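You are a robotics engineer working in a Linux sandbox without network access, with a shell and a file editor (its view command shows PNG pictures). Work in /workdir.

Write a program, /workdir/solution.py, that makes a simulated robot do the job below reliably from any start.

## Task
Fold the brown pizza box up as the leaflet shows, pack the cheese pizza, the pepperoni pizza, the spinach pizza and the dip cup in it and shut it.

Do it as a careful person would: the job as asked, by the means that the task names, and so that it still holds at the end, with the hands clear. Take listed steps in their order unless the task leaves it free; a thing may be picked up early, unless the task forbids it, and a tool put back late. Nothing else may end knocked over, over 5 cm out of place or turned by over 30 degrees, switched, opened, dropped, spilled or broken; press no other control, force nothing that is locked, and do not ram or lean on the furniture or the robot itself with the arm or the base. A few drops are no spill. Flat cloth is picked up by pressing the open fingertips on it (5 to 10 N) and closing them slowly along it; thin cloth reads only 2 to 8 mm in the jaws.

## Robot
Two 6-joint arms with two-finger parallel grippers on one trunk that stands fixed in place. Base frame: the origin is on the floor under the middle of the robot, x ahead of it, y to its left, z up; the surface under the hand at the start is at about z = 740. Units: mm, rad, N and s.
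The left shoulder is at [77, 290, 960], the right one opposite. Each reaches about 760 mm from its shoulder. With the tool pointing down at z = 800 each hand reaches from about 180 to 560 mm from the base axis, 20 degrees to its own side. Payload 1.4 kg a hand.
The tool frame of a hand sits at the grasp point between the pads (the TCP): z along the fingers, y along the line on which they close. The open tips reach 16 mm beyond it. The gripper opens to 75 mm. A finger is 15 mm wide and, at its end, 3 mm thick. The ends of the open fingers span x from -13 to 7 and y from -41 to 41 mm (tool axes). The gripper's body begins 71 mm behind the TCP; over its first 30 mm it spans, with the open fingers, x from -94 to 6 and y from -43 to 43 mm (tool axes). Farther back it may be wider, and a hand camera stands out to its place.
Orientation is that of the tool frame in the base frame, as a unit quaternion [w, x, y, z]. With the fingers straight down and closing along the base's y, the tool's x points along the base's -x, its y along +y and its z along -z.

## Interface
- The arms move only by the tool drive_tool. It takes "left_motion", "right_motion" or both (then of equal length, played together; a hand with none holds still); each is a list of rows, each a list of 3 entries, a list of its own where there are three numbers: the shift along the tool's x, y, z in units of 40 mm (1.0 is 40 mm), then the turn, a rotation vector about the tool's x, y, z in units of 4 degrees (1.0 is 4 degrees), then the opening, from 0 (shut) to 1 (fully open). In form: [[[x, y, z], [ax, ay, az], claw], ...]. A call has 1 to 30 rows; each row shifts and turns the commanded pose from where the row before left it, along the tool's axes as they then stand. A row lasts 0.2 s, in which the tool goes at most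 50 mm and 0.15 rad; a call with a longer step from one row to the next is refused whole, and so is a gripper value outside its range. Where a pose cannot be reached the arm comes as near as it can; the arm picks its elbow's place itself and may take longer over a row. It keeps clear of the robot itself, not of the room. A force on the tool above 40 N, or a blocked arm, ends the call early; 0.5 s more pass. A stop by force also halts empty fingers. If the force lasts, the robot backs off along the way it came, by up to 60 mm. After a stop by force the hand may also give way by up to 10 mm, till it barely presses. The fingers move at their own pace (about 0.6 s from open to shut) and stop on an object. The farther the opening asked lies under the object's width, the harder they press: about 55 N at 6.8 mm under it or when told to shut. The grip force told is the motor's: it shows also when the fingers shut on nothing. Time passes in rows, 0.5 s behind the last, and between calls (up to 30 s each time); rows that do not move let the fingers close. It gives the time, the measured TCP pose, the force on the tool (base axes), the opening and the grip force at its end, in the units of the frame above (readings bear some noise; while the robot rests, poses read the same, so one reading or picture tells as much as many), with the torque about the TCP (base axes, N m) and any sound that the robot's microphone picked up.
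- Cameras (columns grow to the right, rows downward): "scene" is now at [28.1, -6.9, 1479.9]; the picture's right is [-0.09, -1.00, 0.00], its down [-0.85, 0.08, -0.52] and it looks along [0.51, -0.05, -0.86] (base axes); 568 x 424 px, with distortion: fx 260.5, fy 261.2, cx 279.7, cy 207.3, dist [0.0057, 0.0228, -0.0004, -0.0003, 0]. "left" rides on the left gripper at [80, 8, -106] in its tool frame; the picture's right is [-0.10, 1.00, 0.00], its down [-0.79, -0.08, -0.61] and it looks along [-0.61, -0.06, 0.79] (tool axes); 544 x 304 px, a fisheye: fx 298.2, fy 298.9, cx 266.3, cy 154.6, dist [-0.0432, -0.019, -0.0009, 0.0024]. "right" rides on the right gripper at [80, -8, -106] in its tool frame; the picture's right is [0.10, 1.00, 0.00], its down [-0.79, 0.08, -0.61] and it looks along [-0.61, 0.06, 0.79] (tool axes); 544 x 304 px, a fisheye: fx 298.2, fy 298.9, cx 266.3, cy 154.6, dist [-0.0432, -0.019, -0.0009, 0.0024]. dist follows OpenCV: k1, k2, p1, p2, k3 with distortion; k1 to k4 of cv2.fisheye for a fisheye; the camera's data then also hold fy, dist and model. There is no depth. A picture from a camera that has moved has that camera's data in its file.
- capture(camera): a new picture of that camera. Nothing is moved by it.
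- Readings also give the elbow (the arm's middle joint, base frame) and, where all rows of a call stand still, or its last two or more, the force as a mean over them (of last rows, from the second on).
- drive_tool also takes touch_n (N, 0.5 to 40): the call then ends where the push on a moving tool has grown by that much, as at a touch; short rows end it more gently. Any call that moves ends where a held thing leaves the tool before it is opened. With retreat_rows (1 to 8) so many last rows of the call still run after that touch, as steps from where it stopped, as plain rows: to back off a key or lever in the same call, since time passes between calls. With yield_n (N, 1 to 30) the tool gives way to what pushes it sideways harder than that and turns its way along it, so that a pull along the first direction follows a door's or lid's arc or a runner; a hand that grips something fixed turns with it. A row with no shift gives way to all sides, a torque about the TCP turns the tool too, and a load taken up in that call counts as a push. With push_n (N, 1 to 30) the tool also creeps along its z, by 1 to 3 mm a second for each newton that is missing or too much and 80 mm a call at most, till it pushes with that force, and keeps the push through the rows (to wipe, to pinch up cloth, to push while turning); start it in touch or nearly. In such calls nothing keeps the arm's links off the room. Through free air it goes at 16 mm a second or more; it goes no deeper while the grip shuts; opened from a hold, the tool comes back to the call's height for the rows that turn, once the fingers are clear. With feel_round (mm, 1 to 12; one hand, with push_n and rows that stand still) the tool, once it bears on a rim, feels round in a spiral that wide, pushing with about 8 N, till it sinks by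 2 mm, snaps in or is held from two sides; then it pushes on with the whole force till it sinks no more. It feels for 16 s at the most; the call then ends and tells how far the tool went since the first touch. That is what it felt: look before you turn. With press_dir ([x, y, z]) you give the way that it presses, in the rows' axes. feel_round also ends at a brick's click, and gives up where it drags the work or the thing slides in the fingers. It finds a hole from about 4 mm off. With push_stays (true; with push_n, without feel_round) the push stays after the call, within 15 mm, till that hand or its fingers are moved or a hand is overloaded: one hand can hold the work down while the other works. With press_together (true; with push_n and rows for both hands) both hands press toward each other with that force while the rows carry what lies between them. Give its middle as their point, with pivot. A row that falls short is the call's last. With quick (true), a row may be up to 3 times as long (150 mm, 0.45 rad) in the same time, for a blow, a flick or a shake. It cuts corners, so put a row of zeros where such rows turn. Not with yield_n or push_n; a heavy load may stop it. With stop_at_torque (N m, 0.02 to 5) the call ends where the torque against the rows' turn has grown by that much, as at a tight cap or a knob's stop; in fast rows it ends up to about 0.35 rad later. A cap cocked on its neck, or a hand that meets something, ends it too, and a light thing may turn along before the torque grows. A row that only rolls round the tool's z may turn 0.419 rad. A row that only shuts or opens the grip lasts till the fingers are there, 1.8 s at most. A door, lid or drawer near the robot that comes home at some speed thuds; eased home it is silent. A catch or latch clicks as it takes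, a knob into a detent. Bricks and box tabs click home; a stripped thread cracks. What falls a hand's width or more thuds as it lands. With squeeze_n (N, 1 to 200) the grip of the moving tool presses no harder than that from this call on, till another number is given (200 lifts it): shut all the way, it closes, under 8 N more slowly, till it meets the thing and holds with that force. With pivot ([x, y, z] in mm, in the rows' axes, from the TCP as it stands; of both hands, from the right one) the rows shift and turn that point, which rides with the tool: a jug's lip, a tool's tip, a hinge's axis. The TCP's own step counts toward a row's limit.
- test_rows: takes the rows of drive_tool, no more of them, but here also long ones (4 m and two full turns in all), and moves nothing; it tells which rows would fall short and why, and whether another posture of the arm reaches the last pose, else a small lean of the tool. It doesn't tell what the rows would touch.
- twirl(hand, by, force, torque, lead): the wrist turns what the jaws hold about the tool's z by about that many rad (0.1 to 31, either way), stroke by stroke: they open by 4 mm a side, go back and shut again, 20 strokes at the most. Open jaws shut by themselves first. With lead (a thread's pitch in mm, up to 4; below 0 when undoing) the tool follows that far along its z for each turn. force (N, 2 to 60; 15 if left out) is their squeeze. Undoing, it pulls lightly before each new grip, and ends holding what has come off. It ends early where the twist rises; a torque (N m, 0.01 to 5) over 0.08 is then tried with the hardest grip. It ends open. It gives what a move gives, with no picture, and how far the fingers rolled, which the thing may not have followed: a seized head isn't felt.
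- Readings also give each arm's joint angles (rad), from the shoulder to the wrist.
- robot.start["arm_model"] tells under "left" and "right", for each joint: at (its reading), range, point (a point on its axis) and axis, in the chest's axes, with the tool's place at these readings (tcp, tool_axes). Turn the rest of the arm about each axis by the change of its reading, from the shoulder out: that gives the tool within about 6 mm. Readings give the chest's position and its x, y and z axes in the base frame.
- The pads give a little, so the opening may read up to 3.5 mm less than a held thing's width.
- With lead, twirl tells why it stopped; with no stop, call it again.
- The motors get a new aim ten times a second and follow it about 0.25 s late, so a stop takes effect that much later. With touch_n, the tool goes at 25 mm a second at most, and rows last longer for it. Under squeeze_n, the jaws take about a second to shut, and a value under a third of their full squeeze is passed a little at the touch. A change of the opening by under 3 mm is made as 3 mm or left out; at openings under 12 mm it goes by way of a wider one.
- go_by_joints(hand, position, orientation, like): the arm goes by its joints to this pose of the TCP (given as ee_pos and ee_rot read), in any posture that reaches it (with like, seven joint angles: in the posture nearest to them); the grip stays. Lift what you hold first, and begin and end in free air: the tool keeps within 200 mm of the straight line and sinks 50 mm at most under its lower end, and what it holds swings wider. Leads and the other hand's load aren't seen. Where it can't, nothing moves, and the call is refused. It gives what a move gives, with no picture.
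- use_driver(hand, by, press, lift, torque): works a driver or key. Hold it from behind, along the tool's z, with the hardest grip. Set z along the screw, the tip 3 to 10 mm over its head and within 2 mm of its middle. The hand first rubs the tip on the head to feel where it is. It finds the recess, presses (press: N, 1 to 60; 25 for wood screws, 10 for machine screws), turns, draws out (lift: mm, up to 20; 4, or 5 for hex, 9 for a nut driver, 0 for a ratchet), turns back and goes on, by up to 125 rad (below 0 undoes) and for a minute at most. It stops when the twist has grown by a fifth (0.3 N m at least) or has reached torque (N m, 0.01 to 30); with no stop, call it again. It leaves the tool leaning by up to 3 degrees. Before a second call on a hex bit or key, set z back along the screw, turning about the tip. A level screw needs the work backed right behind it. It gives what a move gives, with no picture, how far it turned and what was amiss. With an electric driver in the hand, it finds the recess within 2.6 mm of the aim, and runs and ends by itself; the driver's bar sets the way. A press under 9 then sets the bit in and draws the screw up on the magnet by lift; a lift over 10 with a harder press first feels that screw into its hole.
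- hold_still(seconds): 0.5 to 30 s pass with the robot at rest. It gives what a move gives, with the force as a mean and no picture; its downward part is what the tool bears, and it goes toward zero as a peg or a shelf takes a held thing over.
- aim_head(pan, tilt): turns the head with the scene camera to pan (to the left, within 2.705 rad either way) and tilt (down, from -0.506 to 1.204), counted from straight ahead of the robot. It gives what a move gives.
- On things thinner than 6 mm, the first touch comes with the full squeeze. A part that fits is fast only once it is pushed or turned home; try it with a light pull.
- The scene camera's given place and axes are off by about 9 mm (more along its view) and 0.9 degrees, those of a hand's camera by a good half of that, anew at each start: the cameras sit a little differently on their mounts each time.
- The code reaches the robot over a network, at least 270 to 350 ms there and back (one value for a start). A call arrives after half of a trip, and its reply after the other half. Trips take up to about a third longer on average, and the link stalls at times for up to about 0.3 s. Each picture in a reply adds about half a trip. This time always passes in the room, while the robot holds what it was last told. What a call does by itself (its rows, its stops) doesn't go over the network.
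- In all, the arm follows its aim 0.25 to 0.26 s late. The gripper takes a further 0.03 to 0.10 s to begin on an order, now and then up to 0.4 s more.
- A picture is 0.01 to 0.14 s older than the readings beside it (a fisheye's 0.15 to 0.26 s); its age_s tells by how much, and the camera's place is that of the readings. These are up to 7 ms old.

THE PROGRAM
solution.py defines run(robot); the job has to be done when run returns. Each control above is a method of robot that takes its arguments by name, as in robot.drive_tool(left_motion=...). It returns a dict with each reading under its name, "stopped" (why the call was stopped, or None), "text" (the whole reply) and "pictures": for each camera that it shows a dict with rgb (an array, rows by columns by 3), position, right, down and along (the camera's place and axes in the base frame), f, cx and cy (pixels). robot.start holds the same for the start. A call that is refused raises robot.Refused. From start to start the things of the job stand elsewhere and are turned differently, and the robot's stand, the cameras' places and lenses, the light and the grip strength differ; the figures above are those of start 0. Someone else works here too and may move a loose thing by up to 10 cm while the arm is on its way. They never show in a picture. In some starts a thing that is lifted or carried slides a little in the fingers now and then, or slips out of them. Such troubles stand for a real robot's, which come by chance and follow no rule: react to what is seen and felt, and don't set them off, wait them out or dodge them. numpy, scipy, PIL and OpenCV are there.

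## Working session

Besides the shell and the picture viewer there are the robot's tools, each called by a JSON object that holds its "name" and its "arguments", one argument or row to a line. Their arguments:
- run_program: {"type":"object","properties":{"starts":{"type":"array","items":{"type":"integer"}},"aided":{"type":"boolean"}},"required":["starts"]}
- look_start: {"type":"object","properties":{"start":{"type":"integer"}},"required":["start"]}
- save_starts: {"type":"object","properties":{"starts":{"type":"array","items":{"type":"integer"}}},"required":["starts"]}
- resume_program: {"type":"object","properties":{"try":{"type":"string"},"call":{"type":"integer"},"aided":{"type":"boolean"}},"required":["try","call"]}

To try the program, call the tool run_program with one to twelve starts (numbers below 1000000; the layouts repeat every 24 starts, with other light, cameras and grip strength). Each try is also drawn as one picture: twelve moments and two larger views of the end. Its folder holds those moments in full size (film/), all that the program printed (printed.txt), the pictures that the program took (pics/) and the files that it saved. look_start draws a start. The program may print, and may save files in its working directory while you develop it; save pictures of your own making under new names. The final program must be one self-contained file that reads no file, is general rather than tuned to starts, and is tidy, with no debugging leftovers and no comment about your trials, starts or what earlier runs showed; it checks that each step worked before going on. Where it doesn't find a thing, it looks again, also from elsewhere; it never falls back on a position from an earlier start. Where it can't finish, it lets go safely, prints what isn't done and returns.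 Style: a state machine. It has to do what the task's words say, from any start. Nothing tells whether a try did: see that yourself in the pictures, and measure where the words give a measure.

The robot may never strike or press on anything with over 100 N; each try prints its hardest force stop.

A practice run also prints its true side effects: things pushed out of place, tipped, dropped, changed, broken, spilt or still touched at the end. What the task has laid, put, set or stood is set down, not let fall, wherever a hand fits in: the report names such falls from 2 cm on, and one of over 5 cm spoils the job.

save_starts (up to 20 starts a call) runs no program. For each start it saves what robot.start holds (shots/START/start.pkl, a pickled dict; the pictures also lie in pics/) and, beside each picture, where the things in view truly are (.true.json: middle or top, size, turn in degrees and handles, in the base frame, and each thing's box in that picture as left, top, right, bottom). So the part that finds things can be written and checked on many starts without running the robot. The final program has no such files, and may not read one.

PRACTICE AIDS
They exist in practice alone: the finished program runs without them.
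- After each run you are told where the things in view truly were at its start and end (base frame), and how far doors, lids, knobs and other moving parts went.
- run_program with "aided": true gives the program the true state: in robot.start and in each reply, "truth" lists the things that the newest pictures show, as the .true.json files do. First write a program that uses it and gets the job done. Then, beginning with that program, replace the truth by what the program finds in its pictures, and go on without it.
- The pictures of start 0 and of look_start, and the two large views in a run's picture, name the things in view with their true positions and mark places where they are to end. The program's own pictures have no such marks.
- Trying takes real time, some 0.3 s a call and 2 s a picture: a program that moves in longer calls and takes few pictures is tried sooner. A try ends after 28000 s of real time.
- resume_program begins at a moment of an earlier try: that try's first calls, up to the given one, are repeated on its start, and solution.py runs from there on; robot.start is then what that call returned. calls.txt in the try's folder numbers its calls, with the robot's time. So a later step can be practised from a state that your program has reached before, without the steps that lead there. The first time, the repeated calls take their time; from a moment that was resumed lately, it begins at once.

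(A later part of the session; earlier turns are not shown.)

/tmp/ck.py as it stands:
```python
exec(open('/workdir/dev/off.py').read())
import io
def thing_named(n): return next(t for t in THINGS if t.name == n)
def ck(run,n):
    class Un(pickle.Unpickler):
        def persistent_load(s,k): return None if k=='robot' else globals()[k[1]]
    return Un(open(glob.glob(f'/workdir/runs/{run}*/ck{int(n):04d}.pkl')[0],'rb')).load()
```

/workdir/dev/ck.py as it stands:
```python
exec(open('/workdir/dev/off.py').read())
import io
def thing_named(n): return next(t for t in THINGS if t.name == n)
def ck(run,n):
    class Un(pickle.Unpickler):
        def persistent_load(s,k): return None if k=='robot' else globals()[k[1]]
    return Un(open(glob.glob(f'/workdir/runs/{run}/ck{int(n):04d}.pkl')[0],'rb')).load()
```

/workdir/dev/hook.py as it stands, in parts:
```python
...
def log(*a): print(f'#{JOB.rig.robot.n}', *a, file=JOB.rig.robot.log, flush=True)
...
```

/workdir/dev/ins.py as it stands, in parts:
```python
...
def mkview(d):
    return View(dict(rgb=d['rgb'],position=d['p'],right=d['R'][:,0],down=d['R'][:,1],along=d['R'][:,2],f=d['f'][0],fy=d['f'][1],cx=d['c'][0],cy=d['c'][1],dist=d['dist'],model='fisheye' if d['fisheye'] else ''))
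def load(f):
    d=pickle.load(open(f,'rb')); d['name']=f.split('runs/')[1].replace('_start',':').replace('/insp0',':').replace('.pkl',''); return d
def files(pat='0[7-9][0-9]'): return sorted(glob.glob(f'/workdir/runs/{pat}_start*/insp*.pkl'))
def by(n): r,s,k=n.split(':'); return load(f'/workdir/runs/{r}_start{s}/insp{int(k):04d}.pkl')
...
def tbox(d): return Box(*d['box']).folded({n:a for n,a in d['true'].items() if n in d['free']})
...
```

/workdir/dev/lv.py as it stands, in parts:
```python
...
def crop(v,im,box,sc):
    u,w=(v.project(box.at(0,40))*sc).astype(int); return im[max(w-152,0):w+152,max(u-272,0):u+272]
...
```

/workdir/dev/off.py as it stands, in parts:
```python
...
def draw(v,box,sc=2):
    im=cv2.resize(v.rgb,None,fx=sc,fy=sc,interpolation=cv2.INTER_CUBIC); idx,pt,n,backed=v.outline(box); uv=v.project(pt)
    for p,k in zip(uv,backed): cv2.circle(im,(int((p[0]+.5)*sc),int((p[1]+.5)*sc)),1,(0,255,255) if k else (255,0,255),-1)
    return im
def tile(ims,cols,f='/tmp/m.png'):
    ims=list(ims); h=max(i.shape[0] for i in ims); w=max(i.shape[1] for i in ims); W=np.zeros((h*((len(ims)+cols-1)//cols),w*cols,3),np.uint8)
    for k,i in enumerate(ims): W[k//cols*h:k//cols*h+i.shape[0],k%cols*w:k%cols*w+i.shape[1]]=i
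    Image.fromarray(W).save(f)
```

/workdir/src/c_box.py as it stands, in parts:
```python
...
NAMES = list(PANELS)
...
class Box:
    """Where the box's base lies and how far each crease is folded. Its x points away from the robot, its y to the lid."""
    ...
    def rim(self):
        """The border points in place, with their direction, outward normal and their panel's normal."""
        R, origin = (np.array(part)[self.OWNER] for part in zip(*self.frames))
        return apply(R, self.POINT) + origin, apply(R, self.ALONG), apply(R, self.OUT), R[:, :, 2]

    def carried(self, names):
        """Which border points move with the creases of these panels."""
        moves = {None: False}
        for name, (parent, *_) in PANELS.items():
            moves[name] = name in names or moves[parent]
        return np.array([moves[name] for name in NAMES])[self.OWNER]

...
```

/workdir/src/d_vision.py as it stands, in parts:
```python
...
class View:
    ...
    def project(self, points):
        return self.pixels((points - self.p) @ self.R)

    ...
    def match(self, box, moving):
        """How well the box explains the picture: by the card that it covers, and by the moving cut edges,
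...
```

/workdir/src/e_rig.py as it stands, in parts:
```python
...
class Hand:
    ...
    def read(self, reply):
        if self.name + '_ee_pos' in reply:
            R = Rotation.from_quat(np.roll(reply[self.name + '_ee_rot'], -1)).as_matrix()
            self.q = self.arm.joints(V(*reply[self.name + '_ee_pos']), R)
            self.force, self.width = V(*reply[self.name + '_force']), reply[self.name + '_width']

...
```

```bash
cd /workdir; cat src/f_pack.py; cat dev/off.py dev/lv.py dev/ed.py
```

```text
class Packer(Hands):
    """Also carries the things into the box and shuts it."""
    HOLD = 9.       # how high over its foot a thing is held

    def things_in(self, view):
        """The foot of each thing that a view shows on the table, on a board or in the box."""
        feet = {}
        for thing, tops in sightings(view).items():
            for top in tops[::-1]:
                if top[0] > self.table_edge - 60 and self.before_leaflet(top) > -10:
                    ground = TABLE + (CARD if self.box.holds(top) else BOARD)
                    feet[thing] = view.on_level(top, ground + thing.level) - thing.level * Z
        return feet

    def seek(self, thing):
        """Looks for a thing with the hands' cameras, in the box and all over the table."""
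        spots = [(hand, V(x, y * hand.arm.side, TABLE)) for x, y in ((420, 90), (400, 420), (620, 420), (500, 620), (560, 200)) for hand in self.hands]
        for hand, spot in spots:
            self.park(self.other(hand))
            aims = sorted(self.viewpoints(hand, [spot], (330,))[0], key=lambda aim: (aim.R @ hand.mount[1])[2, 2])
            aim = next((aim for aim in aims[:12] if self.route(hand, aim)[2] > 5), None)
            feet = self.things_in(self.look_from(hand, aim)) if aim else {}
            if thing in feet:
                return feet[thing]
        raise Trouble(f'the {thing.name} is not found')

    def side_grips(self, hand, middles, tilt, grip, obstacles):
        """The cost and the aim of the best way to hold something at one of these middles by its sides, with the tool tilted so."""
        turns = np.arange(-105, 106, 15)
        headings = np.degrees(np.arctan2(*(middles - hand.arm.base).T[1::-1]))[:, None] + turns
        R = rot(Z, headings) @ rot(Y, -tilt) @ frame(-Z, -X)
        q, gaps = hand.joints(middles[:, None], R, PADS), []
        for up in (0, 35, 70):
            above = hand.joints(middles[:, None] + up * Z, R, PADS)
            gaps.append(self.clearance(hand, np.nan_to_num(above), grip, obstacles))
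        gaps = np.min(gaps, 0)
        costs = np.where((gaps > 1) & (slack(q) > 2), np.maximum(16 - gaps, 0) / 3 + np.maximum(15 - slack(q), 0) / 6 + (turns / 70) ** 2, np.inf)
        return [(row.min(), Aim(middle, axes[row.argmin()], grip, PADS)) for row, middle, axes in zip(costs, middles, R)]

    def plan_transfer(self, thing, foot, tilts=(0, 12, 22, 30, 36, 42, 47, 51, 54)):
        """The best hand with its aims for taking a thing up and for setting it down in a free corner of the box."""
        obstacles, best = self.obstacles(), (np.inf,)
        spots = [self.box.at(x, y, CARD) for x in (-41, 41) for y in (-37, 41)]
        spots = np.array([spot for spot in spots if all(norm(spot - other) > 58 for other in self.feet.values())]).reshape(-1, 3)
        for hand, tilt in itertools.product(self.hands, tilts):
            (cost, pick), = self.side_grips(hand, foot[None] + self.HOLD * Z, tilt, 1., obstacles)
            if cost < np.inf:
                for more, place in self.side_grips(hand, spots + (self.HOLD + 2) * Z, tilt, (thing.width + 9) / 75, obstacles):
                    more += 3 * ((place.point - self.box.centre)[1] * hand.arm.side < 0)
                    best = min(best, (cost + more + (tilt / 25) ** 2, hand, pick, place, tilt), key=lambda option: option[0])
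        if best[0] == np.inf:
            raise Trouble(f'the {thing.name} cannot be taken into the box')
        say('transfer', thing.name, round(best[0], 1), best[1].name, best[4], (best[3].point - self.box.centre) @ self.box.axes, best[2].R[:, 0].round(2), best[3].R[:, 0].round(2))
        return best[1:4]

    def approach(self, thing, foot):
        """Brings a hand before the thing and finds it with that hand's camera. Gives the plan for it."""
        for _ in range(3):
            hand, pick, place = self.plan_transfer(thing, foot)
            self.park(self.other(hand))
            view = self.look_from(hand, pick.shifted(-70 * pick.R[:, 2] + 10 * Z))
            tops = sightings(view, foot[2] - TABLE + thing.level, 2)[thing]
            seen = next((seen for top in tops[:3] if (seen := locate(view, thing, top)) is not None), None)
            if seen is None:
                break
            foot, moved = seen, norm(seen - foot)
            say('seen', thing.name, foot, 'moved', moved, truly(thing))
            pick = pick.but(point=foot + self.HOLD * Z)
            if moved < 30 and slack(hand.command(pick)) > 1:
                return hand, pick, place
        raise Trouble(f'the {thing.name} is not found')

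    def take(self, hand, thing, pick):
        """Shuts the fingers gently on the thing and lifts it."""
        self.move(hand, pick.shifted(-35 * pick.R[:, 2] + 2 * Z), speed=15, still=2)
        self.settle(hand, pick)
        peek(hand, 'width')
        for _ in range(4):
            width = hand.width
            self.move(hand, hand.aim.but(grip=0.), still=3, squeeze_n=3.2)
            if width - hand.width < 1 or abs(hand.width - thing.width + 1) < 2:
                break
        say('width', hand.width)
        peek(hand, 'width')
        if not -10 < hand.width - thing.width < 3:
            raise Trouble(f'the fingers have missed the {thing.name}')
        self.move(hand, hand.aim, still=2, squeeze_n=5)
        say('width', hand.width)
        hand.cargo = thing

    def settle(self, hand, aim):
        """Goes to an aim, and makes up for what the arm falls short by."""
        self.move(hand, aim.shifted(4 * Z), speed=7, still=2)
        lag = aim.point + 4 * Z - hand.now(aim.tip).point
        self.move(hand, aim.shifted(np.clip(lag, -5, 5) * [.6, .6, 1]), speed=3, still=2)

    def set_down(self, hand, place):
        """Lowers the thing till it all but stands, lets it go and rises."""
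        self.settle(hand, place.but(grip=0.))
        hand.cargo = None
        self.move(hand, hand.aim.but(grip=place.grip), still=4)
        self.move(hand, hand.aim.shifted(55 * Z), speed=10, squeeze_n=25)

    def transfer(self, thing, foot):
        self.feet.pop(thing, None)
        hand, pick, place = self.approach(thing, foot)
        self.take(hand, thing, pick)
        try:
            self.move(hand, hand.aim.shifted(20 * Z), speed=6)
            self.travel(hand, place.shifted(25 * Z, grip=0.))
        except Trouble:
            if hand.width > thing.width - 12:
                self.travel(hand, pick.shifted(25 * Z, grip=0.))
                self.set_down(hand, pick)
            raise
        if hand.width < thing.width - 12:
            raise Trouble(f'the {thing.name} has slipped out of the fingers')
        self.set_down(hand, place)
        self.feet[thing] = place.point - (self.HOLD + 2) * Z

    def press_down(self, hand, top):
        """Presses the lid flush and holds it till its creases have settled."""
        self.move(hand, top.shifted(8 * Z, force=-2 * Z), top.but(force=-4 * Z), speed=5, still=2)
        peek(hand, 'press', 0)
        self.wait(10)

    def shut(self):
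        """One hand lowers the lid. The other keeps the box from sliding, then pushes the flap in and holds it there."""
        pusher, guide = self.hands[::self.box.lid_side]
        lid = Lid(self.box)
        style = min(itertools.product((1, -1), (0, -12, 12)), key=lambda style: self.strain(pusher, [lid.lower(*style, a) for a in (lid.slope, 110, 170)]))
        aims = [lid.lower(*style, slope) for slope in np.linspace(lid.slope, 165, 23)]
        stop = lid.guide(197, 36, 0, 20)

        def slope():
            return lid.slope_at(pusher.now(pusher.aim.tip).point)

        def together(guided, held):
            self.follow({guide: guided, pusher: [held.but(force=held.force[2] * Z - aim.force) for aim in guided]}, speed=4, still=2, squeeze_n=25)

        self.travel(guide, lid.guide(220, 36, 0, 20))
        self.travel(pusher, aims[0].shifted(130 * lid.out))
        self.expect_box()
        self.unsettle(5, 1.5)
        self.follow({pusher: [aims[0].shifted(15 * lid.out)], guide: [stop]})
        self.follow({pusher: aims, guide: [stop.but(force=-aim.force * [1, 1, 0]) for aim in aims]}, speed=8, still=2)
        for _ in range(4):
            say('slope', slope())
            if slope() < 163.5:
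                self.move(pusher, pusher.aim.shifted(-(165.5 - slope()) * .8 * Z), speed=3, still=2)
        self.move(guide, lid.guide(212, 36, 0, 20), lid.guide(218, 62), speed=6, still=2)
        peek(guide, 'beside', 0)
        together([lid.guide(204, 62), lid.guide(192, 62, 3), lid.guide(179, 62, 6)], pusher.aim)
        peek(guide, 'tuck', 0); say('slope', slope())
        ramp, down = lid.guide(180, 53, 6), lid.lower(*style, 173)
        down = down.but(force=down.force - 5 * Z)
        together([ramp], down)
        peek(guide, 'down', 0); say('slope', slope())
        for _ in range(4):
            if slope() < 175:
                together([ramp.but(grip=.2)] * 3 + [ramp] * 3, down)
                peek(guide, 'rub', 0); say('slope', slope())
        inside = slope() > 173 and (guide.now(ramp.tip).point - ramp.point) @ lid.out > -9
        together([ramp.shifted(4 * Z, force=0 * Z), ramp.shifted(4 * Z - 25 * lid.out, force=0 * Z)], down)
        peek(guide, 'free', 0); say('slope', slope(), inside)
        if inside:
            top = lid.guide(166, 50.5)
            self.move(guide, guide.aim.shifted(40 * Z), top.shifted(40 * Z), speed=12)
            self.press_down(guide, top)
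        back = [lid.lower(*style, a).but(force=0 * Z) for a in ((170, 160) if inside else (160, 140, 120, 100, 75))]
        self.move(pusher, *back, back[-1].shifted(60 * lid.out + 30 * Z), speed=8)
        self.let_up(guide)
        self.assume()
import json, glob, pickle, time, os
from PIL import Image
for f in sorted(glob.glob('/workdir/src/[a-z]_*.py')): exec(open(f).read())
np.set_printoptions(precision=1, suppress=True, linewidth=200)
def loadpic(f):
    d=json.load(open(f.replace('.png','.json'))); d['rgb']=np.array(Image.open(f).convert('RGB')); return d
def start(s): return pickle.load(open(f'/workdir/shots/{s}/start.pkl','rb'))
def truth(s):
    th={}
    for c in ['scene','left','right']:
        for t in json.load(open(f'/workdir/shots/{s}/pics/000_{c}.true.json'))['things']: th[t['name']]=t
    return th
def truebox(t):
    y=t['yaw']; return Box(*t['centre'][:2],y,1) if abs(y)<90 else Box(*t['centre'][:2],y%360-180,-1)
def draw(v,box,sc=2):
    im=cv2.resize(v.rgb,None,fx=sc,fy=sc,interpolation=cv2.INTER_CUBIC); idx,pt,n,backed=v.outline(box); uv=v.project(pt)
    for p,k in zip(uv,backed): cv2.circle(im,(int((p[0]+.5)*sc),int((p[1]+.5)*sc)),1,(0,255,255) if k else (255,0,255),-1)
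    return im
def tile(ims,cols,f='/tmp/m.png'):
    ims=list(ims); h=max(i.shape[0] for i in ims); w=max(i.shape[1] for i in ims); W=np.zeros((h*((len(ims)+cols-1)//cols),w*cols,3),np.uint8)
    for k,i in enumerate(ims): W[k//cols*h:k//cols*h+i.shape[0],k%cols*w:k%cols*w+i.shape[1]]=i
    Image.fromarray(W).save(f)
exec(open('/workdir/dev/ck.py').read())
import sys
def lv(run,n):
    d=pickle.load(open(glob.glob(f'/workdir/runs/{run}/view{int(n):04d}.pkl')[0],'rb'))
    v=View(dict(rgb=d['rgb'],position=d['p'],right=d['R'][:,0],down=d['R'][:,1],along=d['R'][:,2],f=d['f'][0],fy=d['f'][1],cx=d['c'][0],cy=d['c'][1],dist=d['dist'],model='fisheye' if d['fisheye'] else ''))
    v.d=d; return v
def vbox(v,true=False):
    b=v.d['box']; a=dict(b['angles'])
    if true: a.update({k:x for k,x in v.d['true'].items() if k in a})
    return Box(*b['centre'][:2],b['yaw'],b['lid_side'],a)
def crop(v,im,box,sc):
    u,w=(v.project(box.at(0,40))*sc).astype(int); return im[max(w-152,0):w+152,max(u-272,0):u+272]
if __name__=='__main__':
    ims=[]
    for a in sys.argv[1:]:
        run,n=a.split(':'); v=lv(run,n); b=vbox(v,True); share,move,_=v.register(b,np.diag(np.repeat([6.,1],3)**2)); print(a,round(share,2),move)
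        ims.append(draw(v,b,1) if v.fisheye else crop(v,draw(v,b,3),b,3))
    tile(ims,3)
def sub(f,a,b,n=1):
    s=open(f).read(); assert a in s,(f,a); open(f,'w').write(s.replace(a,b,n))
def cut(f,a,b,new):
    s=open(f).read(); i=s.index(a); j=s.index(b,i) if b else len(s); open(f,'w').write(s[:i]+new+s[j:])
P='/workdir/src/f_pack.py'
A,B,C,D,W,E,F,G=(f'/workdir/src/{n}.py' for n in 'a_geometry b_arm c_box d_vision d_wares e_rig f_hands g_job'.split())
```

```bash
cd /workdir; cat src/e_rig.py
```

```text
# ---------------------------------------------------------------- the robot

@dataclass(frozen=True)
class Aim:
    """Where a point of the tool is truly to be, how the tool is to stand, its opening, the force that the point is to exert
    and the most that the jaws may press. A springy force is one that has to suit the card's stiffness."""
    point: np.ndarray
    R: np.ndarray
    grip: float = 0.
    tip: np.ndarray = field(default_factory=TIPS.copy)
    force: np.ndarray = field(default_factory=V(0, 0, 0).copy)
    squeeze: float = 25.
    springy: bool = False

    def but(self, **changes):
        return replace(self, **changes)

    def shifted(self, by, **changes):
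        return replace(self, point=self.point + by, **changes)

    def by_tip(self, tip):
        """The same pose, told by another point of the tool."""
        return replace(self, point=self.point + self.R @ (tip - self.tip), tip=tip)

    def steps_to(self, other, n):
        return [self.towards(other, (k + 1) / n) for k in range(n)]

    def towards(self, other, share):
        mix = lambda a, b: a + (b - a) * share
        return Aim(mix(self.point, other.point), rotmat(rotvec(other.R @ self.R.T) * share) @ self.R, mix(self.grip, other.grip),
                   mix(self.tip, other.tip), mix(self.force, other.force), other.squeeze, other.springy)


class Hand:
    """One arm with what is known of its errors: joints (6, degrees), place (3) and the camera's turn on its mount (3)."""

    def __init__(self, name, start):
        self.name = name
        self.arm = Arm(1 if name == 'left' else -1)
        self.errors = np.zeros(12)
        self.read(start)
        self.lens, (p, R) = View(start['pictures'][name]), self.arm.pose(self.q)
        self.mount = R.T @ (self.lens.p - p), R.T @ self.lens.R
        self.shift, self.cargo = np.zeros(3), None
        self.sent, self.aim = self.q, self.now(grip=1.)

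    def read(self, reply):
        if self.name + '_ee_pos' in reply:
            R = Rotation.from_quat(np.roll(reply[self.name + '_ee_rot'], -1)).as_matrix()
            self.q = self.arm.joints(V(*reply[self.name + '_ee_pos']), R)
            self.force, self.width = V(*reply[self.name + '_force']), reply[self.name + '_width']

    def revise(self, errors):
        """Takes on new errors; the aim is then where the same command truly leads."""
        q = self.joints(self.aim.point, self.aim.R, self.aim.tip)
        self.errors = errors
        p, R = self.true_pose(q)
        self.aim = self.aim.but(point=p + R @ self.aim.tip, R=R)

    def true_pose(self, q):
        p, R = self.arm.pose(q + np.radians(self.errors[:6]))
        return p + self.errors[6:9], R

    def now(self, tip=TIPS, grip=None):
        """Where the hand truly is."""
        p, R = self.true_pose(self.q)
        return Aim(p + R @ tip, R, self.aim.grip if grip is None else grip, tip)

    def joints(self, point, R, tip):
        """The readings at which the tool truly stands so."""
        return self.arm.joints(point - R @ tip - self.errors[6:9], R) - np.radians(self.errors[:6])

    def command(self, aim):
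        """The joints to ask for: beyond the aim by as much as they give way under its force."""
        q = self.joints(aim.point, aim.R, aim.tip)
        return q + aim.force @ self.arm.jacobian(q, aim.point)[:3] / 1000 / STIFFNESS

    def load(self):
        """The force that the steered point exerts, from how far the joints give way."""
        friction = V(.5, 1.5, 1.2, .14, .12, .07)
        levers = self.arm.jacobian(self.q, self.now(self.aim.tip).point)[:3].T / 1000
        return np.linalg.lstsq(levers / friction[:, None], STIFFNESS * (self.sent - self.q) / friction, rcond=None)[0]

    def balls(self, q, grip, table):
        """The balls of GUARD, where the robot takes them to be, or those of another table, where they truly are."""
        grip = self.cargo.width / 75 if self.cargo else grip
        if table is GUARD:
            return self.arm.balls(q, grip, table)
        centres, radii = self.arm.balls(q + np.radians(self.errors[:6]), grip, table)
        return centres + self.errors[6:9], radii

    def ends(self, q, grip):
        """The balls of the fingertips and of what they hold."""
        p, R = self.true_pose(q)
        return joined(self.balls(q, grip, ENDS), *[self.cargo.balls(p + R @ PADS)] if self.cargo else [])

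    def sweep(self, aims):
        """What the robot keeps clear for this hand through these aims."""
        balls = [self.balls(q, aim.grip, GUARD) for aim in aims for q in (self.command(aim), self.joints(aim.point, aim.R, aim.tip))]
        return np.array([centres for centres, _ in balls]), balls[0][1]

    def lens_at(self, aim):
        """A view, for its geometry alone, as this hand would have it at that aim."""
        self.lens.p, self.lens.R = aim.point + aim.R @ (self.mount[0] - aim.tip), aim.R @ self.mount[1]
        return self.lens

    def place_camera(self, view):
        """Sets a view of this hand where its camera truly is; gives how it depends on the errors."""
        q = self.arm.joints(*self.carrier(view))
        p, R = self.true_pose(q)
        R = R @ rotmat(np.radians(self.errors[9:]))
        view.p, view.R = p + R @ (self.mount[0] + self.shift), R @ self.mount[1]
        return self.dependence(q)

    def dependence(self, q):
        """How the camera's place (mm) and turn (degrees) depend on the errors."""
        p, R = self.true_pose(q)
        lever = R @ self.mount[0]
        by_joints = self.arm.jacobian(q, p + lever) * np.repeat([np.pi / 180, 1], 3)[:, None]
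        return np.c_[by_joints, np.eye(6, 3), np.r_[np.radians(np.cross(R.T, lever).T), R]]

    def carrier(self, view):
        """The pose that the tool read when a view was taken."""
        R = view.given[1] @ self.mount[1].T
        return view.given[0] - R @ self.mount[0], R

    def camera_shift(self, view):
        view.p, view.R = view.given
        return view.camera_shift(*self.carrier(view))


class Rig:
    """Moves the hands and takes pictures. Each picture of the box refines, in one Kalman filter, the errors of both arms (12 each),
    those of the scene camera (6) and the box's place (3)."""

    def __init__(self, robot):
        self.robot = robot
        self.hands = [Hand(name, robot.start) for name in HANDS]
        self.box, self.clicks, self.failures, self.chance = None, 0, 0, np.random.default_rng(0)
        self.table_edge, self.leaflet = 200., np.full(Plan.GRID.shape[1], 600.)
        self.boards, self.feet, self.outcomes = np.zeros((0, 3)), {}, [{}]
        self.forget()

    def forget(self):
        """Starts the filter anew."""
        self.doubt = np.diag(np.r_[np.tile([.7, 1, 1.2, 2.5, 2.5, 2.5, 7, 6, 4, .4, .4, .4], 2), 9, 9, 10, .8, .8, .8, 0, 0, 0] ** 2)
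        self.scene_errors = np.zeros(6)
        for hand in self.hands:
            hand.revise(np.zeros(12))

    def other(self, hand):
        return self.hands[1 - self.hands.index(hand)]

    def note(self, reply):
        for hand in self.hands:
            hand.read(reply)
        self.clicks += str(reply.get('heard')).count('click')
        return reply

    def expect(self, names, *outcomes):
        """Notes how these creases may stand after the next step, if not as now. The last outcome is the most in the way."""
        self.outcomes = [dict(zip(names, angles)) for angles in ([self.box.angles[name] for name in names], *outcomes)]

    def assume(self):
        self.box = self.box and self.box.folded(self.outcomes[-1])

    # Motion

    def play(self, paths, still=0, **options):
        """Plays equally long lists of (joints, opening), one for each hand that moves. The robot stops where card that lay
        between the fingers leaves them; that matters only to a hand that carries."""
        if min(slack(q) for path in paths.values() for q, _ in path) < -21:
            raise Trouble('a pose is out of reach')
        rows, steps = {hand: [] for hand in paths}, []
        for index, step in enumerate(zip(*(path + path[-1:] * still for path in paths.values()))):
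            ends = [hand.arm.pose(np.array([hand.sent, q])) for hand, (q, _) in zip(paths, step)]
            n = int(max(max(norm(p[1] - p[0]) / 45, norm(rotvec(R[0].T @ R[1])) / .14) for p, R in ends)) + 1
            steps += [index] * n
            for hand, (q, grip) in zip(paths, step):
                p, R = hand.arm.pose(np.linspace(hand.sent, q, n + 1))
                rows[hand] += [[(R[k].T @ (p[k + 1] - p[k]) / 40).round(9).tolist(), (np.degrees(rotvec(R[k].T @ R[k + 1])) / 4).round(9).tolist(),
                                float(np.clip(grip, 0, 1))] for k in range(n)]
                hand.sent = q
        for first in range(0, len(steps), 30):
            reply = self.note(self.robot.drive_tool(**{hand.name + '_motion': part[first:first + 30] for hand, part in rows.items()}, **options))
            if reply['stopped'] or 'short' in reply['text']:
                for hand in paths:
                    hand.sent, hand.aim = hand.q, hand.now(grip=hand.width / 75)
                row = re.search(r'row (\d+).*held thing', reply['stopped'] or '')
                if not row or any(hand.cargo for hand in paths):
                    raise Trouble(f'a move ended early: {reply["stopped"] or re.search(".*short.*", reply["text"])[0]}')
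                say('goes on after', reply['stopped'])
                rest = {hand: path[min(steps[first + int(row[1]) - 1], len(path) - 1):] for hand, path in paths.items()}
                return self.play(rest, still, **options)

    def follow(self, plans, speed=20., still=1, **options):
        """Takes each hand along straight lines through its aims; speed is in mm a row."""
        paths, last = {hand: [] for hand in plans}, {hand: hand.aim.by_tip(aims[0].tip) for hand, aims in plans.items()}
        for step in zip(*plans.values()):
            n = int(max(max(norm(b.point - a.point) / speed, norm(rotvec(a.R.T @ b.R)) / .12, norm(b.force - a.force) / 4)
                        for a, b in zip(last.values(), step)) - 1e-6) + 1
            for hand, goal in zip(plans, step):
                paths[hand] += [(hand.command(aim), aim.grip) for aim in last[hand].steps_to(goal, n)]
                last[hand] = goal
        self.play(paths, still, **options)
        for hand, aim in last.items():
            hand.aim = aim

    def move(self, hand, *aims, **options):
        self.follow({hand: aims}, **options)

    def wait(self, seconds):
        self.note(self.robot.hold_still(seconds=seconds))

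    def obstacles(self, *boxes):
        """Balls all over the box, as it stands or in each of these states, the boards and the things to be packed."""
        things = [thing.balls(foot + Z * thing.height / 2) for thing, foot in self.feet.items()]
        return joined((self.boards + Z * BOARD / 3, BOARD * 2 / 3), *things, *(box.balls for box in boxes or [self.box] if box))

    def before_leaflet(self, points):
        return np.interp(points[..., 1], Plan.GRID[0, :, 1], self.leaflet) - points[..., 0]

    def clearance(self, hand, q, grip, obstacles, least_slack=1):
        """The least gap of the hand, but for its fingertips, to the robot's body, the table, the leaflet and the obstacles."""
        centres, radii = hull = hand.balls(q, grip, HULL)
        height = centres[..., 2] - TABLE
        leaflet = np.maximum(self.before_leaflet(centres) + .2 * height, height - 300)
        gaps = np.minimum(body_gap(hand.arm.balls(q, grip, GUARD[:19])) - 8, (np.minimum(height, leaflet) - radii).min(-1))
        return np.where(slack(q) > least_slack, np.minimum(gaps, gap(hull, obstacles)), -999)

    def rise(self, hand, aim, height, drift):
        """Joints on the way from an aim up to that height of the fingertips, and at last aside by the drift.
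        The hand draws in where reach ends, and leans where the wrist's range does."""
        climb = max(height - aim.by_tip(TIPS).point[2], 0)
        inward, way, drawn = unit((hand.arm.base - aim.point) * [1, 1, 0]), [], 0
        for share in np.linspace(0, 1, int((climb + norm(drift)) / 20) + 2):
            point = aim.point + share * climb * Z + share ** 2 * drift
            while not (q := hand.joints(point + drawn * inward, aim.R, aim.tip))[2] > LOWEST[2] and drawn < 120:
                drawn += 2
            way.append(np.clip(q, LOWEST + .05 * share, HIGHEST - .05 * share))
        return np.array(way)

    def room(self, hand, q, grip, obstacles):
        """The least gap of the hand, with its fingertips and what they hold, to the obstacles and to the other arm."""
        other = self.other(hand)
        return np.min([self.clearance(hand, q, grip, obstacles, -3), gap(hand.ends(q, grip), obstacles) - 2,
                       gap(hand.balls(q, grip, GUARD), other.balls(other.sent, other.aim.grip, GUARD)) - 14], 0)

    def route(self, hand, goal):
        """The joints of a way through free air to the goal, the index at which the opening changes, and its least gap.
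        It tries plain ways first, the lowest first, and then any."""
        side, obstacles, chance, best = hand.arm.side, self.obstacles(), np.random.default_rng(0), (None, 0, -np.inf)

        def room_from_end(way, grip):
            gaps = self.room(hand, way, grip, obstacles)
            return (gaps + 5 + max(3 - gaps[0], 0) * np.maximum(1 - np.arange(len(way)) / 4, 0)).min()

        plain = sorted(itertools.product((50, 70, 90, 115, 160, 220, 270), (0, .15, .3, .5)), key=lambda way: way[0] + 400 * way[1])
        for k in range(len(plain) + 250):
            if k < len(plain):
                heights, swing, drifts = plain[k][:1] * 2, plain[k][1], np.zeros((2, 3))
            else:
                heights, swing, drifts = 40 + 240 * chance.random(2) ** 2, chance.random() / 2, chance.normal(0, 60, (2, 3)) * [1, 1, 0]
            up, down = (self.rise(hand, aim, TABLE + height, drift) for aim, height, drift in zip((hand.aim, goal), heights, drifts))
            ends = [q + np.eye(6)[0] * side * np.clip(.8 - side * q[0], 0, swing) for q in (up[-1], down[-1])]
            across = np.r_[np.linspace(up[-1], ends[0], 5), np.linspace(*ends, 24)[1:-1], np.linspace(ends[1], down[-1], 5)]
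            if not np.isfinite(across).all():
                continue
            least = min(self.room(hand, across, goal.grip, obstacles).min(), hand.ends(across, goal.grip)[0][..., 2].min() - TABLE - 30)
            if least > best[2] + 1:
                least = min(least, room_from_end(up, hand.aim.grip), room_from_end(down, goal.grip))
            if least > best[2] + 1:
                best = np.r_[up, across[1:-1], down[::-1]], len(up), least
            if best[2] > (7 if k < len(plain) else 3):
                break
        return best

    def lowered(self, hand, way):
        """The same way, but no higher than need be, so that a thing that slips out of the fingers does not fall far."""
        p, R = hand.arm.pose(np.concatenate([np.linspace(a, b, 3, endpoint=False) for a, b in zip(way, way[1:])] + [way[-1:]]))
        drops = np.arange(0, 120, 4)
        q = np.nan_to_num(hand.arm.joints(p[:, None] - drops[:, None] * Z, R[:, None]))
        free = (self.room(hand, q, 0, self.obstacles()) > 9) & (hand.ends(q, 0)[0][..., 2].min(-1) > TABLE + 32) & (slack(q) > 2)
        drop = drops[np.maximum(free.cumprod(1).sum(1) - 1, 0)]
        drop[[0, -1]] = 0
        drop = (drop + cdist(p[:, :2], p[:, :2]) * 1.5 + abs(np.arange(len(p))[:, None] - np.arange(len(p))) * .3 + p[:, 2:] - p[:, 2]).min(1)
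        return hand.arm.joints(p - np.maximum(drop, 0)[:, None] * Z, R)

    def travel(self, hand, goal, **options):
        """Goes up, across and down to the goal, gently at both ends, and slowly and low with a thing in the fingers."""
        way, turn, least = self.route(hand, goal)
        if least < -3:
            raise Trouble(f'no free way for the {hand.name} hand')
        way, pace = (self.lowered(hand, way), .45) if hand.cargo else (way, 1)
        p, R = hand.arm.pose(way)
        lengths = np.maximum(norm(np.diff(p, axis=0)) / 40, norm(rotvec(R[1:] @ R[:-1].transpose(0, 2, 1))) / .13) / pace
        marks = np.r_[0, np.cumsum(lengths + 1e-6)]
        n = int(marks[-1]) + 4
        steps = np.minimum(np.minimum(np.arange(1, n + 1) / 2, np.arange(n, 0, -1) / 4), 1)
        path = [(V(*(np.interp(at, marks, joint) for joint in way.T)), hand.aim.grip if at < marks[turn - 1] - 1e-3 else goal.grip)
                for at in np.cumsum(steps) / steps.sum() * marks[-1]]
        self.play({hand: path}, still=2, **options)
        hand.aim = goal

    def park(self, hand, afresh=False):
        """Takes a hand out to its side; afresh also makes the robot's command and this one agree again."""
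        goal = Aim(V(300, 550 * hand.arm.side, 940), frame(-Z, -X), 1.)
        if norm(hand.aim.point - goal.point) > 25:
            self.travel(hand, goal)
        if afresh:
            hand.sent = hand.command(goal)
            p, R = hand.arm.pose(hand.sent)
            self.note(self.robot.go_by_joints(hand=hand.name, position=p.tolist(), orientation=np.roll(Rotation.from_matrix(R).as_quat(), 1).tolist()))

    def withdraw(self):
        """Ends whatever the hands were doing: they let go, draw back along their fingers and park."""
        self.assume()
        for hand in sorted(self.hands, key=lambda hand: -hand.aim.force[2]):
            free = hand.now(grip=max(hand.aim.grip, min(hand.width / 75 + .2, 1)))
            ways = [free.shifted(way * 35) for way in (-free.R[:, 2], Z, 0 * Z)]
            hand.cargo = None
            for _ in range(3):
                try:
                    self.move(hand, free, free, next(aim for aim in ways if not slack(hand.command(aim)) < -5), speed=8)
                    self.park(hand, afresh=True)
                    break
                except (Trouble, self.robot.Refused):
                    free = hand.now()
                    ways = [free.shifted(Z * up) for up in (70, 30, 0)]

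    # Pictures

    def view(self, hand=None):
        """A new picture from a hand, or from the scene camera, with how its place depends on the filter's state."""
        name = hand.name if hand else 'scene'
        view = View(self.note(self.robot.capture(camera=name))['pictures'][name])
        view.depends = np.zeros((6, len(self.doubt)))
        if hand:
            first = 12 * self.hands.index(hand)
            view.given = view.p, view.R
            view.depends[:, first:first + 12] = hand.place_camera(view)
        else:
            view.p, view.R = view.p + self.scene_errors[:3], rotmat(np.radians(self.scene_errors[3:])) @ view.R
            view.depends[:, 24:30] = np.eye(6)
        view.noise = np.diag(np.repeat([1.2, .3] if hand else [3, .3], 3) ** 2)
        return view

    def unsettle(self, mm, degrees):
        """Notes that the box may have moved by about so much."""
        self.doubt[30:, 30:] += np.diag(V(mm, mm, degrees) ** 2)

    def fit(self, view, skip=(), least=.6):
        """Refines the state by a view of the box, but for the panels to skip. Tells whether the box is there as thought."""
        H = view.depends.copy()
        H[:3, 30:] = -np.c_[X, Y, np.radians(np.cross(Z, view.p - self.box.centre))]
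        H[5, 32] = -1
        expected, box, place = H @ self.doubt @ H.T + view.noise, self.box, (view.p, view.R)
        far = 2.5 * view.f[0] * (np.sqrt(expected[0, 0] + expected[1, 1]) / (view.p[2] - TABLE) + np.radians(np.sqrt(expected[5, 5])) / 2)
        share, move, left = view.register(box, expected, skip, [r for r in (48, 32, 20, 12, 7, 4, 3) if r <= max(far, 7)])
        view.share = share
        if share < least:
            view.p, view.R = place
            return False
        self.correct(H, expected, move, left)
        turn = rot(Z, self.box.yaw - box.yaw)
        view.p, view.R = self.box.centre + turn @ (view.p - box.centre), turn @ view.R
        return True

    def felt(self, hand, height):
        """Refines the state by a touch of the steered point at a known height."""
        point, H, first = hand.now(hand.aim.tip).point, np.zeros((1, len(self.doubt))), 12 * self.hands.index(hand)
        H[0, first:first + 9] = *np.radians(hand.arm.jacobian(hand.q, point)[2]), *Z
        if abs(height - point[2]) < 6:
            self.correct(H, H @ self.doubt @ H.T + 1, V(height - point[2]), 0)

    def correct(self, H, expected, found, left):
        gain = self.doubt @ H.T @ np.linalg.inv(expected)
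        change = gain @ found
        self.doubt = self.doubt - gain @ (expected - left) @ gain.T
        for hand, part in zip(self.hands, (change[:12], change[12:24])):
            hand.revise(hand.errors + part)
        self.scene_errors = self.scene_errors + change[24:30]
        self.box = self.box.moved(*(self.box.centre[:2] + change[30:32]), self.box.yaw + change[32])
```

```bash
cd /workdir; cat > /tmp/v1.py <<'E'
exec(open('/workdir/dev/ins.py').read().split("if __name__")[0])
ims=[]
for n in sys.argv[1:]:
    d=by(n); tb=tbox(d); gb=Box(*d['box'])
    vs=[mkview(v) for v in d['views']]
    print(n,d['free'],[round(d['got'][k]) for k in d['free']],[round(d['true'].get(k,-99)) for k in d['free']],[round(v['share'],2) for v in d['views']], d['outcomes'] and [[round(x) for x in o.values()] for o in d['outcomes']])
    mv=gb.carried(d['free'])
    print('   got',[round(v.match(gb,mv)) for v in vs],'true',[round(v.match(tb,mv)) for v in vs])
    ims+= [crop(vs[0],draw(vs[0],gb,3),gb,3) if 0 else cv2.resize(draw(vs[0],gb,1),(407,304)), draw(vs[1],gb,1), np.dstack([(vs[1].card*127+128).astype(np.uint8)]*3)]
tile(ims,3)
E
sed -i '1a exec(open("/workdir/dev/lv.py").read().split("if __name__")[0].split("import sys")[1])' /tmp/v1.py
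python3 /tmp/v1.py 073:5:153 073:9:181 074:5:193 073:14:212
```

```text
073:5:153 ['near side', 'near front ear', 'near back ear'] [14, 16, 36] [87, -12, -12] [np.float64(0.97), np.float64(0.81), np.float64(0.94)] [[0, 0, 0], [45, 0, 0], [88, -12, -12]]
   got [7050, 2827, 3904] true [7110, 2620, 3653]
073:9:181 ['near side', 'near front ear', 'near back ear'] [0, 10, 9] [84, -1, -1] [np.float64(0.97), np.float64(0.86), np.float64(0.87)] [[0, 0, 0], [45, 0, 0], [88, -12, -12]]
   got [7445, 2417, 1798] true [7141, 2227, 1655]
074:5:193 ['near side', 'near front ear', 'near back ear'] [15, 15, 34] [86, -10, -10] [np.float64(0.97), np.float64(0.84), np.float64(0.97)] [[0, 0, 0], [45, 0, 0], [88, -12, -12]]
   got [7000, 2787, 3906] true [7062, 2571, 3653]
073:14:212 ['near front ear'] [-2] [89] [np.float64(0.77), np.float64(0.63), np.float64(0.43)] [[-1], [45], [88]]
   got [6677, 2236, 3049] true [6672, 2231, 3111]
```

View /tmp/m.png

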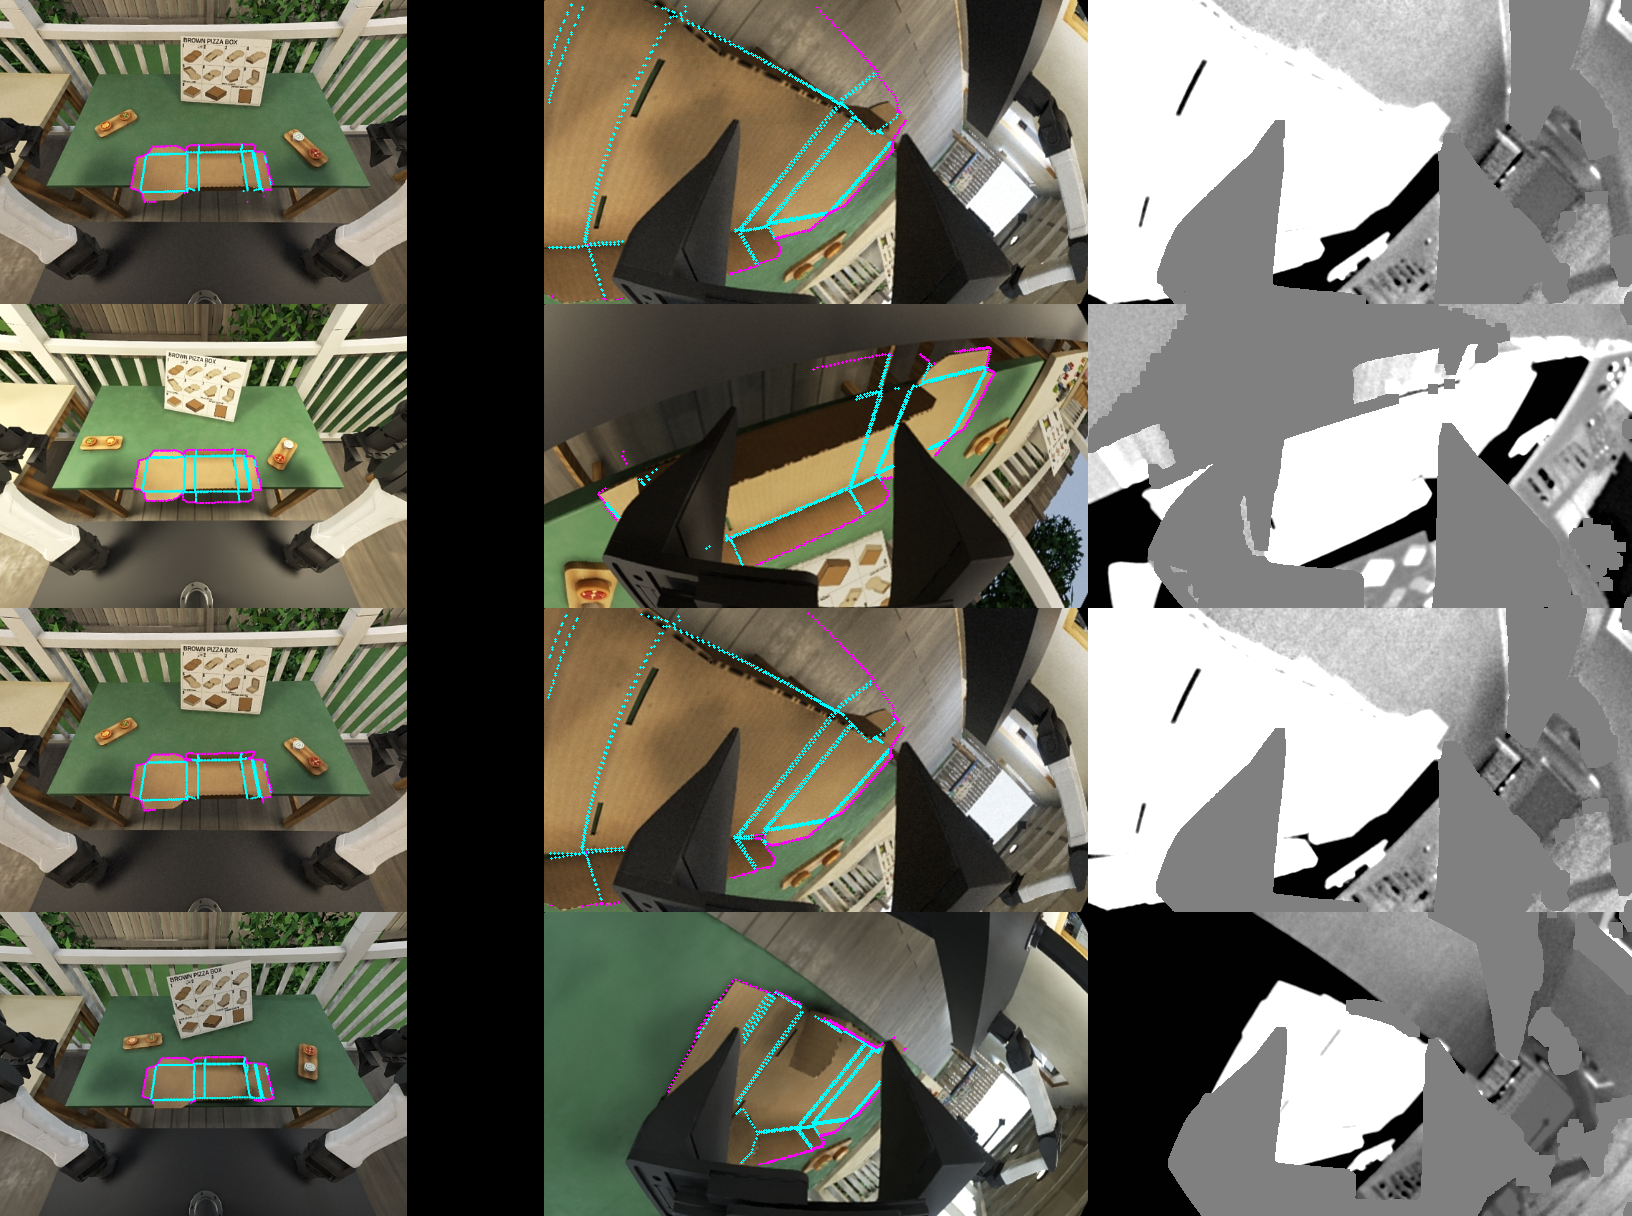

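```bash
cd /workdir; cat > /tmp/v2.py <<'E'
exec(open('/workdir/dev/ins.py').read().split("if __name__")[0])
import matplotlib; matplotlib.use('Agg'); import matplotlib.pyplot as plt
H={k:[] for k in ('card','bg')}; HS={k:[] for k in ('card','bg')}
def maskof(v,box):
    uv=v.project(box.rim[0]); m=np.zeros(v.card.shape,np.uint8)
    for i in range(len(NAMES)): cv2.fillPoly(m,[(uv[box.OWNER==i]*8).round().astype(np.int32)],1,shift=3)
    return m
for f in files():
    d=load(f); tb=tbox(d)
    for k,vd in enumerate(d['views'][:2]):
        if vd['share']<.8: continue
        v=mkview(vd); m=maskof(v,tb); n=9 if k else 5
        L=np.log(cv2.GaussianBlur(v.rgb.astype(np.float32),(0,0),.7)+6); t=v.table_colour
        F=np.dstack([L[...,0]-L[...,1]-(t[0]-t[1]),L[...,0]-L[...,2]-(t[0]-t[2]),L[...,1]-t[1]])
        ins=(cv2.erode(m,np.ones((n,n)))>0)&(v.hidden==0); out=(cv2.dilate(m,np.ones((n,n)))==0)&(cv2.dilate(m,np.ones((n*9,n*9)))>0)&(v.hidden==0)
        T=H if k else HS
        T['card'].append(F[ins][::7]); T['bg'].append(F[out][::5])
fig,ax=plt.subplots(2,4,figsize=(16,8))
for r,T in enumerate((H,HS)):
  for c,k in enumerate(T):
    A=np.concatenate(T[k]); ax[r,c].hist2d(A[:,0],A[:,1],100,[[-.3,1.2],[-.4,1.4]],norm=matplotlib.colors.LogNorm()); ax[r,c].set_title(k+' rg/rb'); ax[r,c].grid()
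    ax[r,2+c].hist2d(A[:,2],A[:,1],100,[[-2,1],[-.4,1.4]],norm=matplotlib.colors.LogNorm()); ax[r,2+c].set_title(k+' light/rb'); ax[r,2+c].grid()
plt.tight_layout(); plt.savefig('/tmp/m.png',dpi=80)
E
python3 /tmp/v2.py
```

```text
Traceback (most recent call last):
  File "/tmp/v2.py", line 2, in <module>
    import matplotlib; matplotlib.use('Agg'); import matplotlib.pyplot as plt
    ^^^^^^^^^^^^^^^^^
ModuleNotFoundError: No module named 'matplotlib'
```

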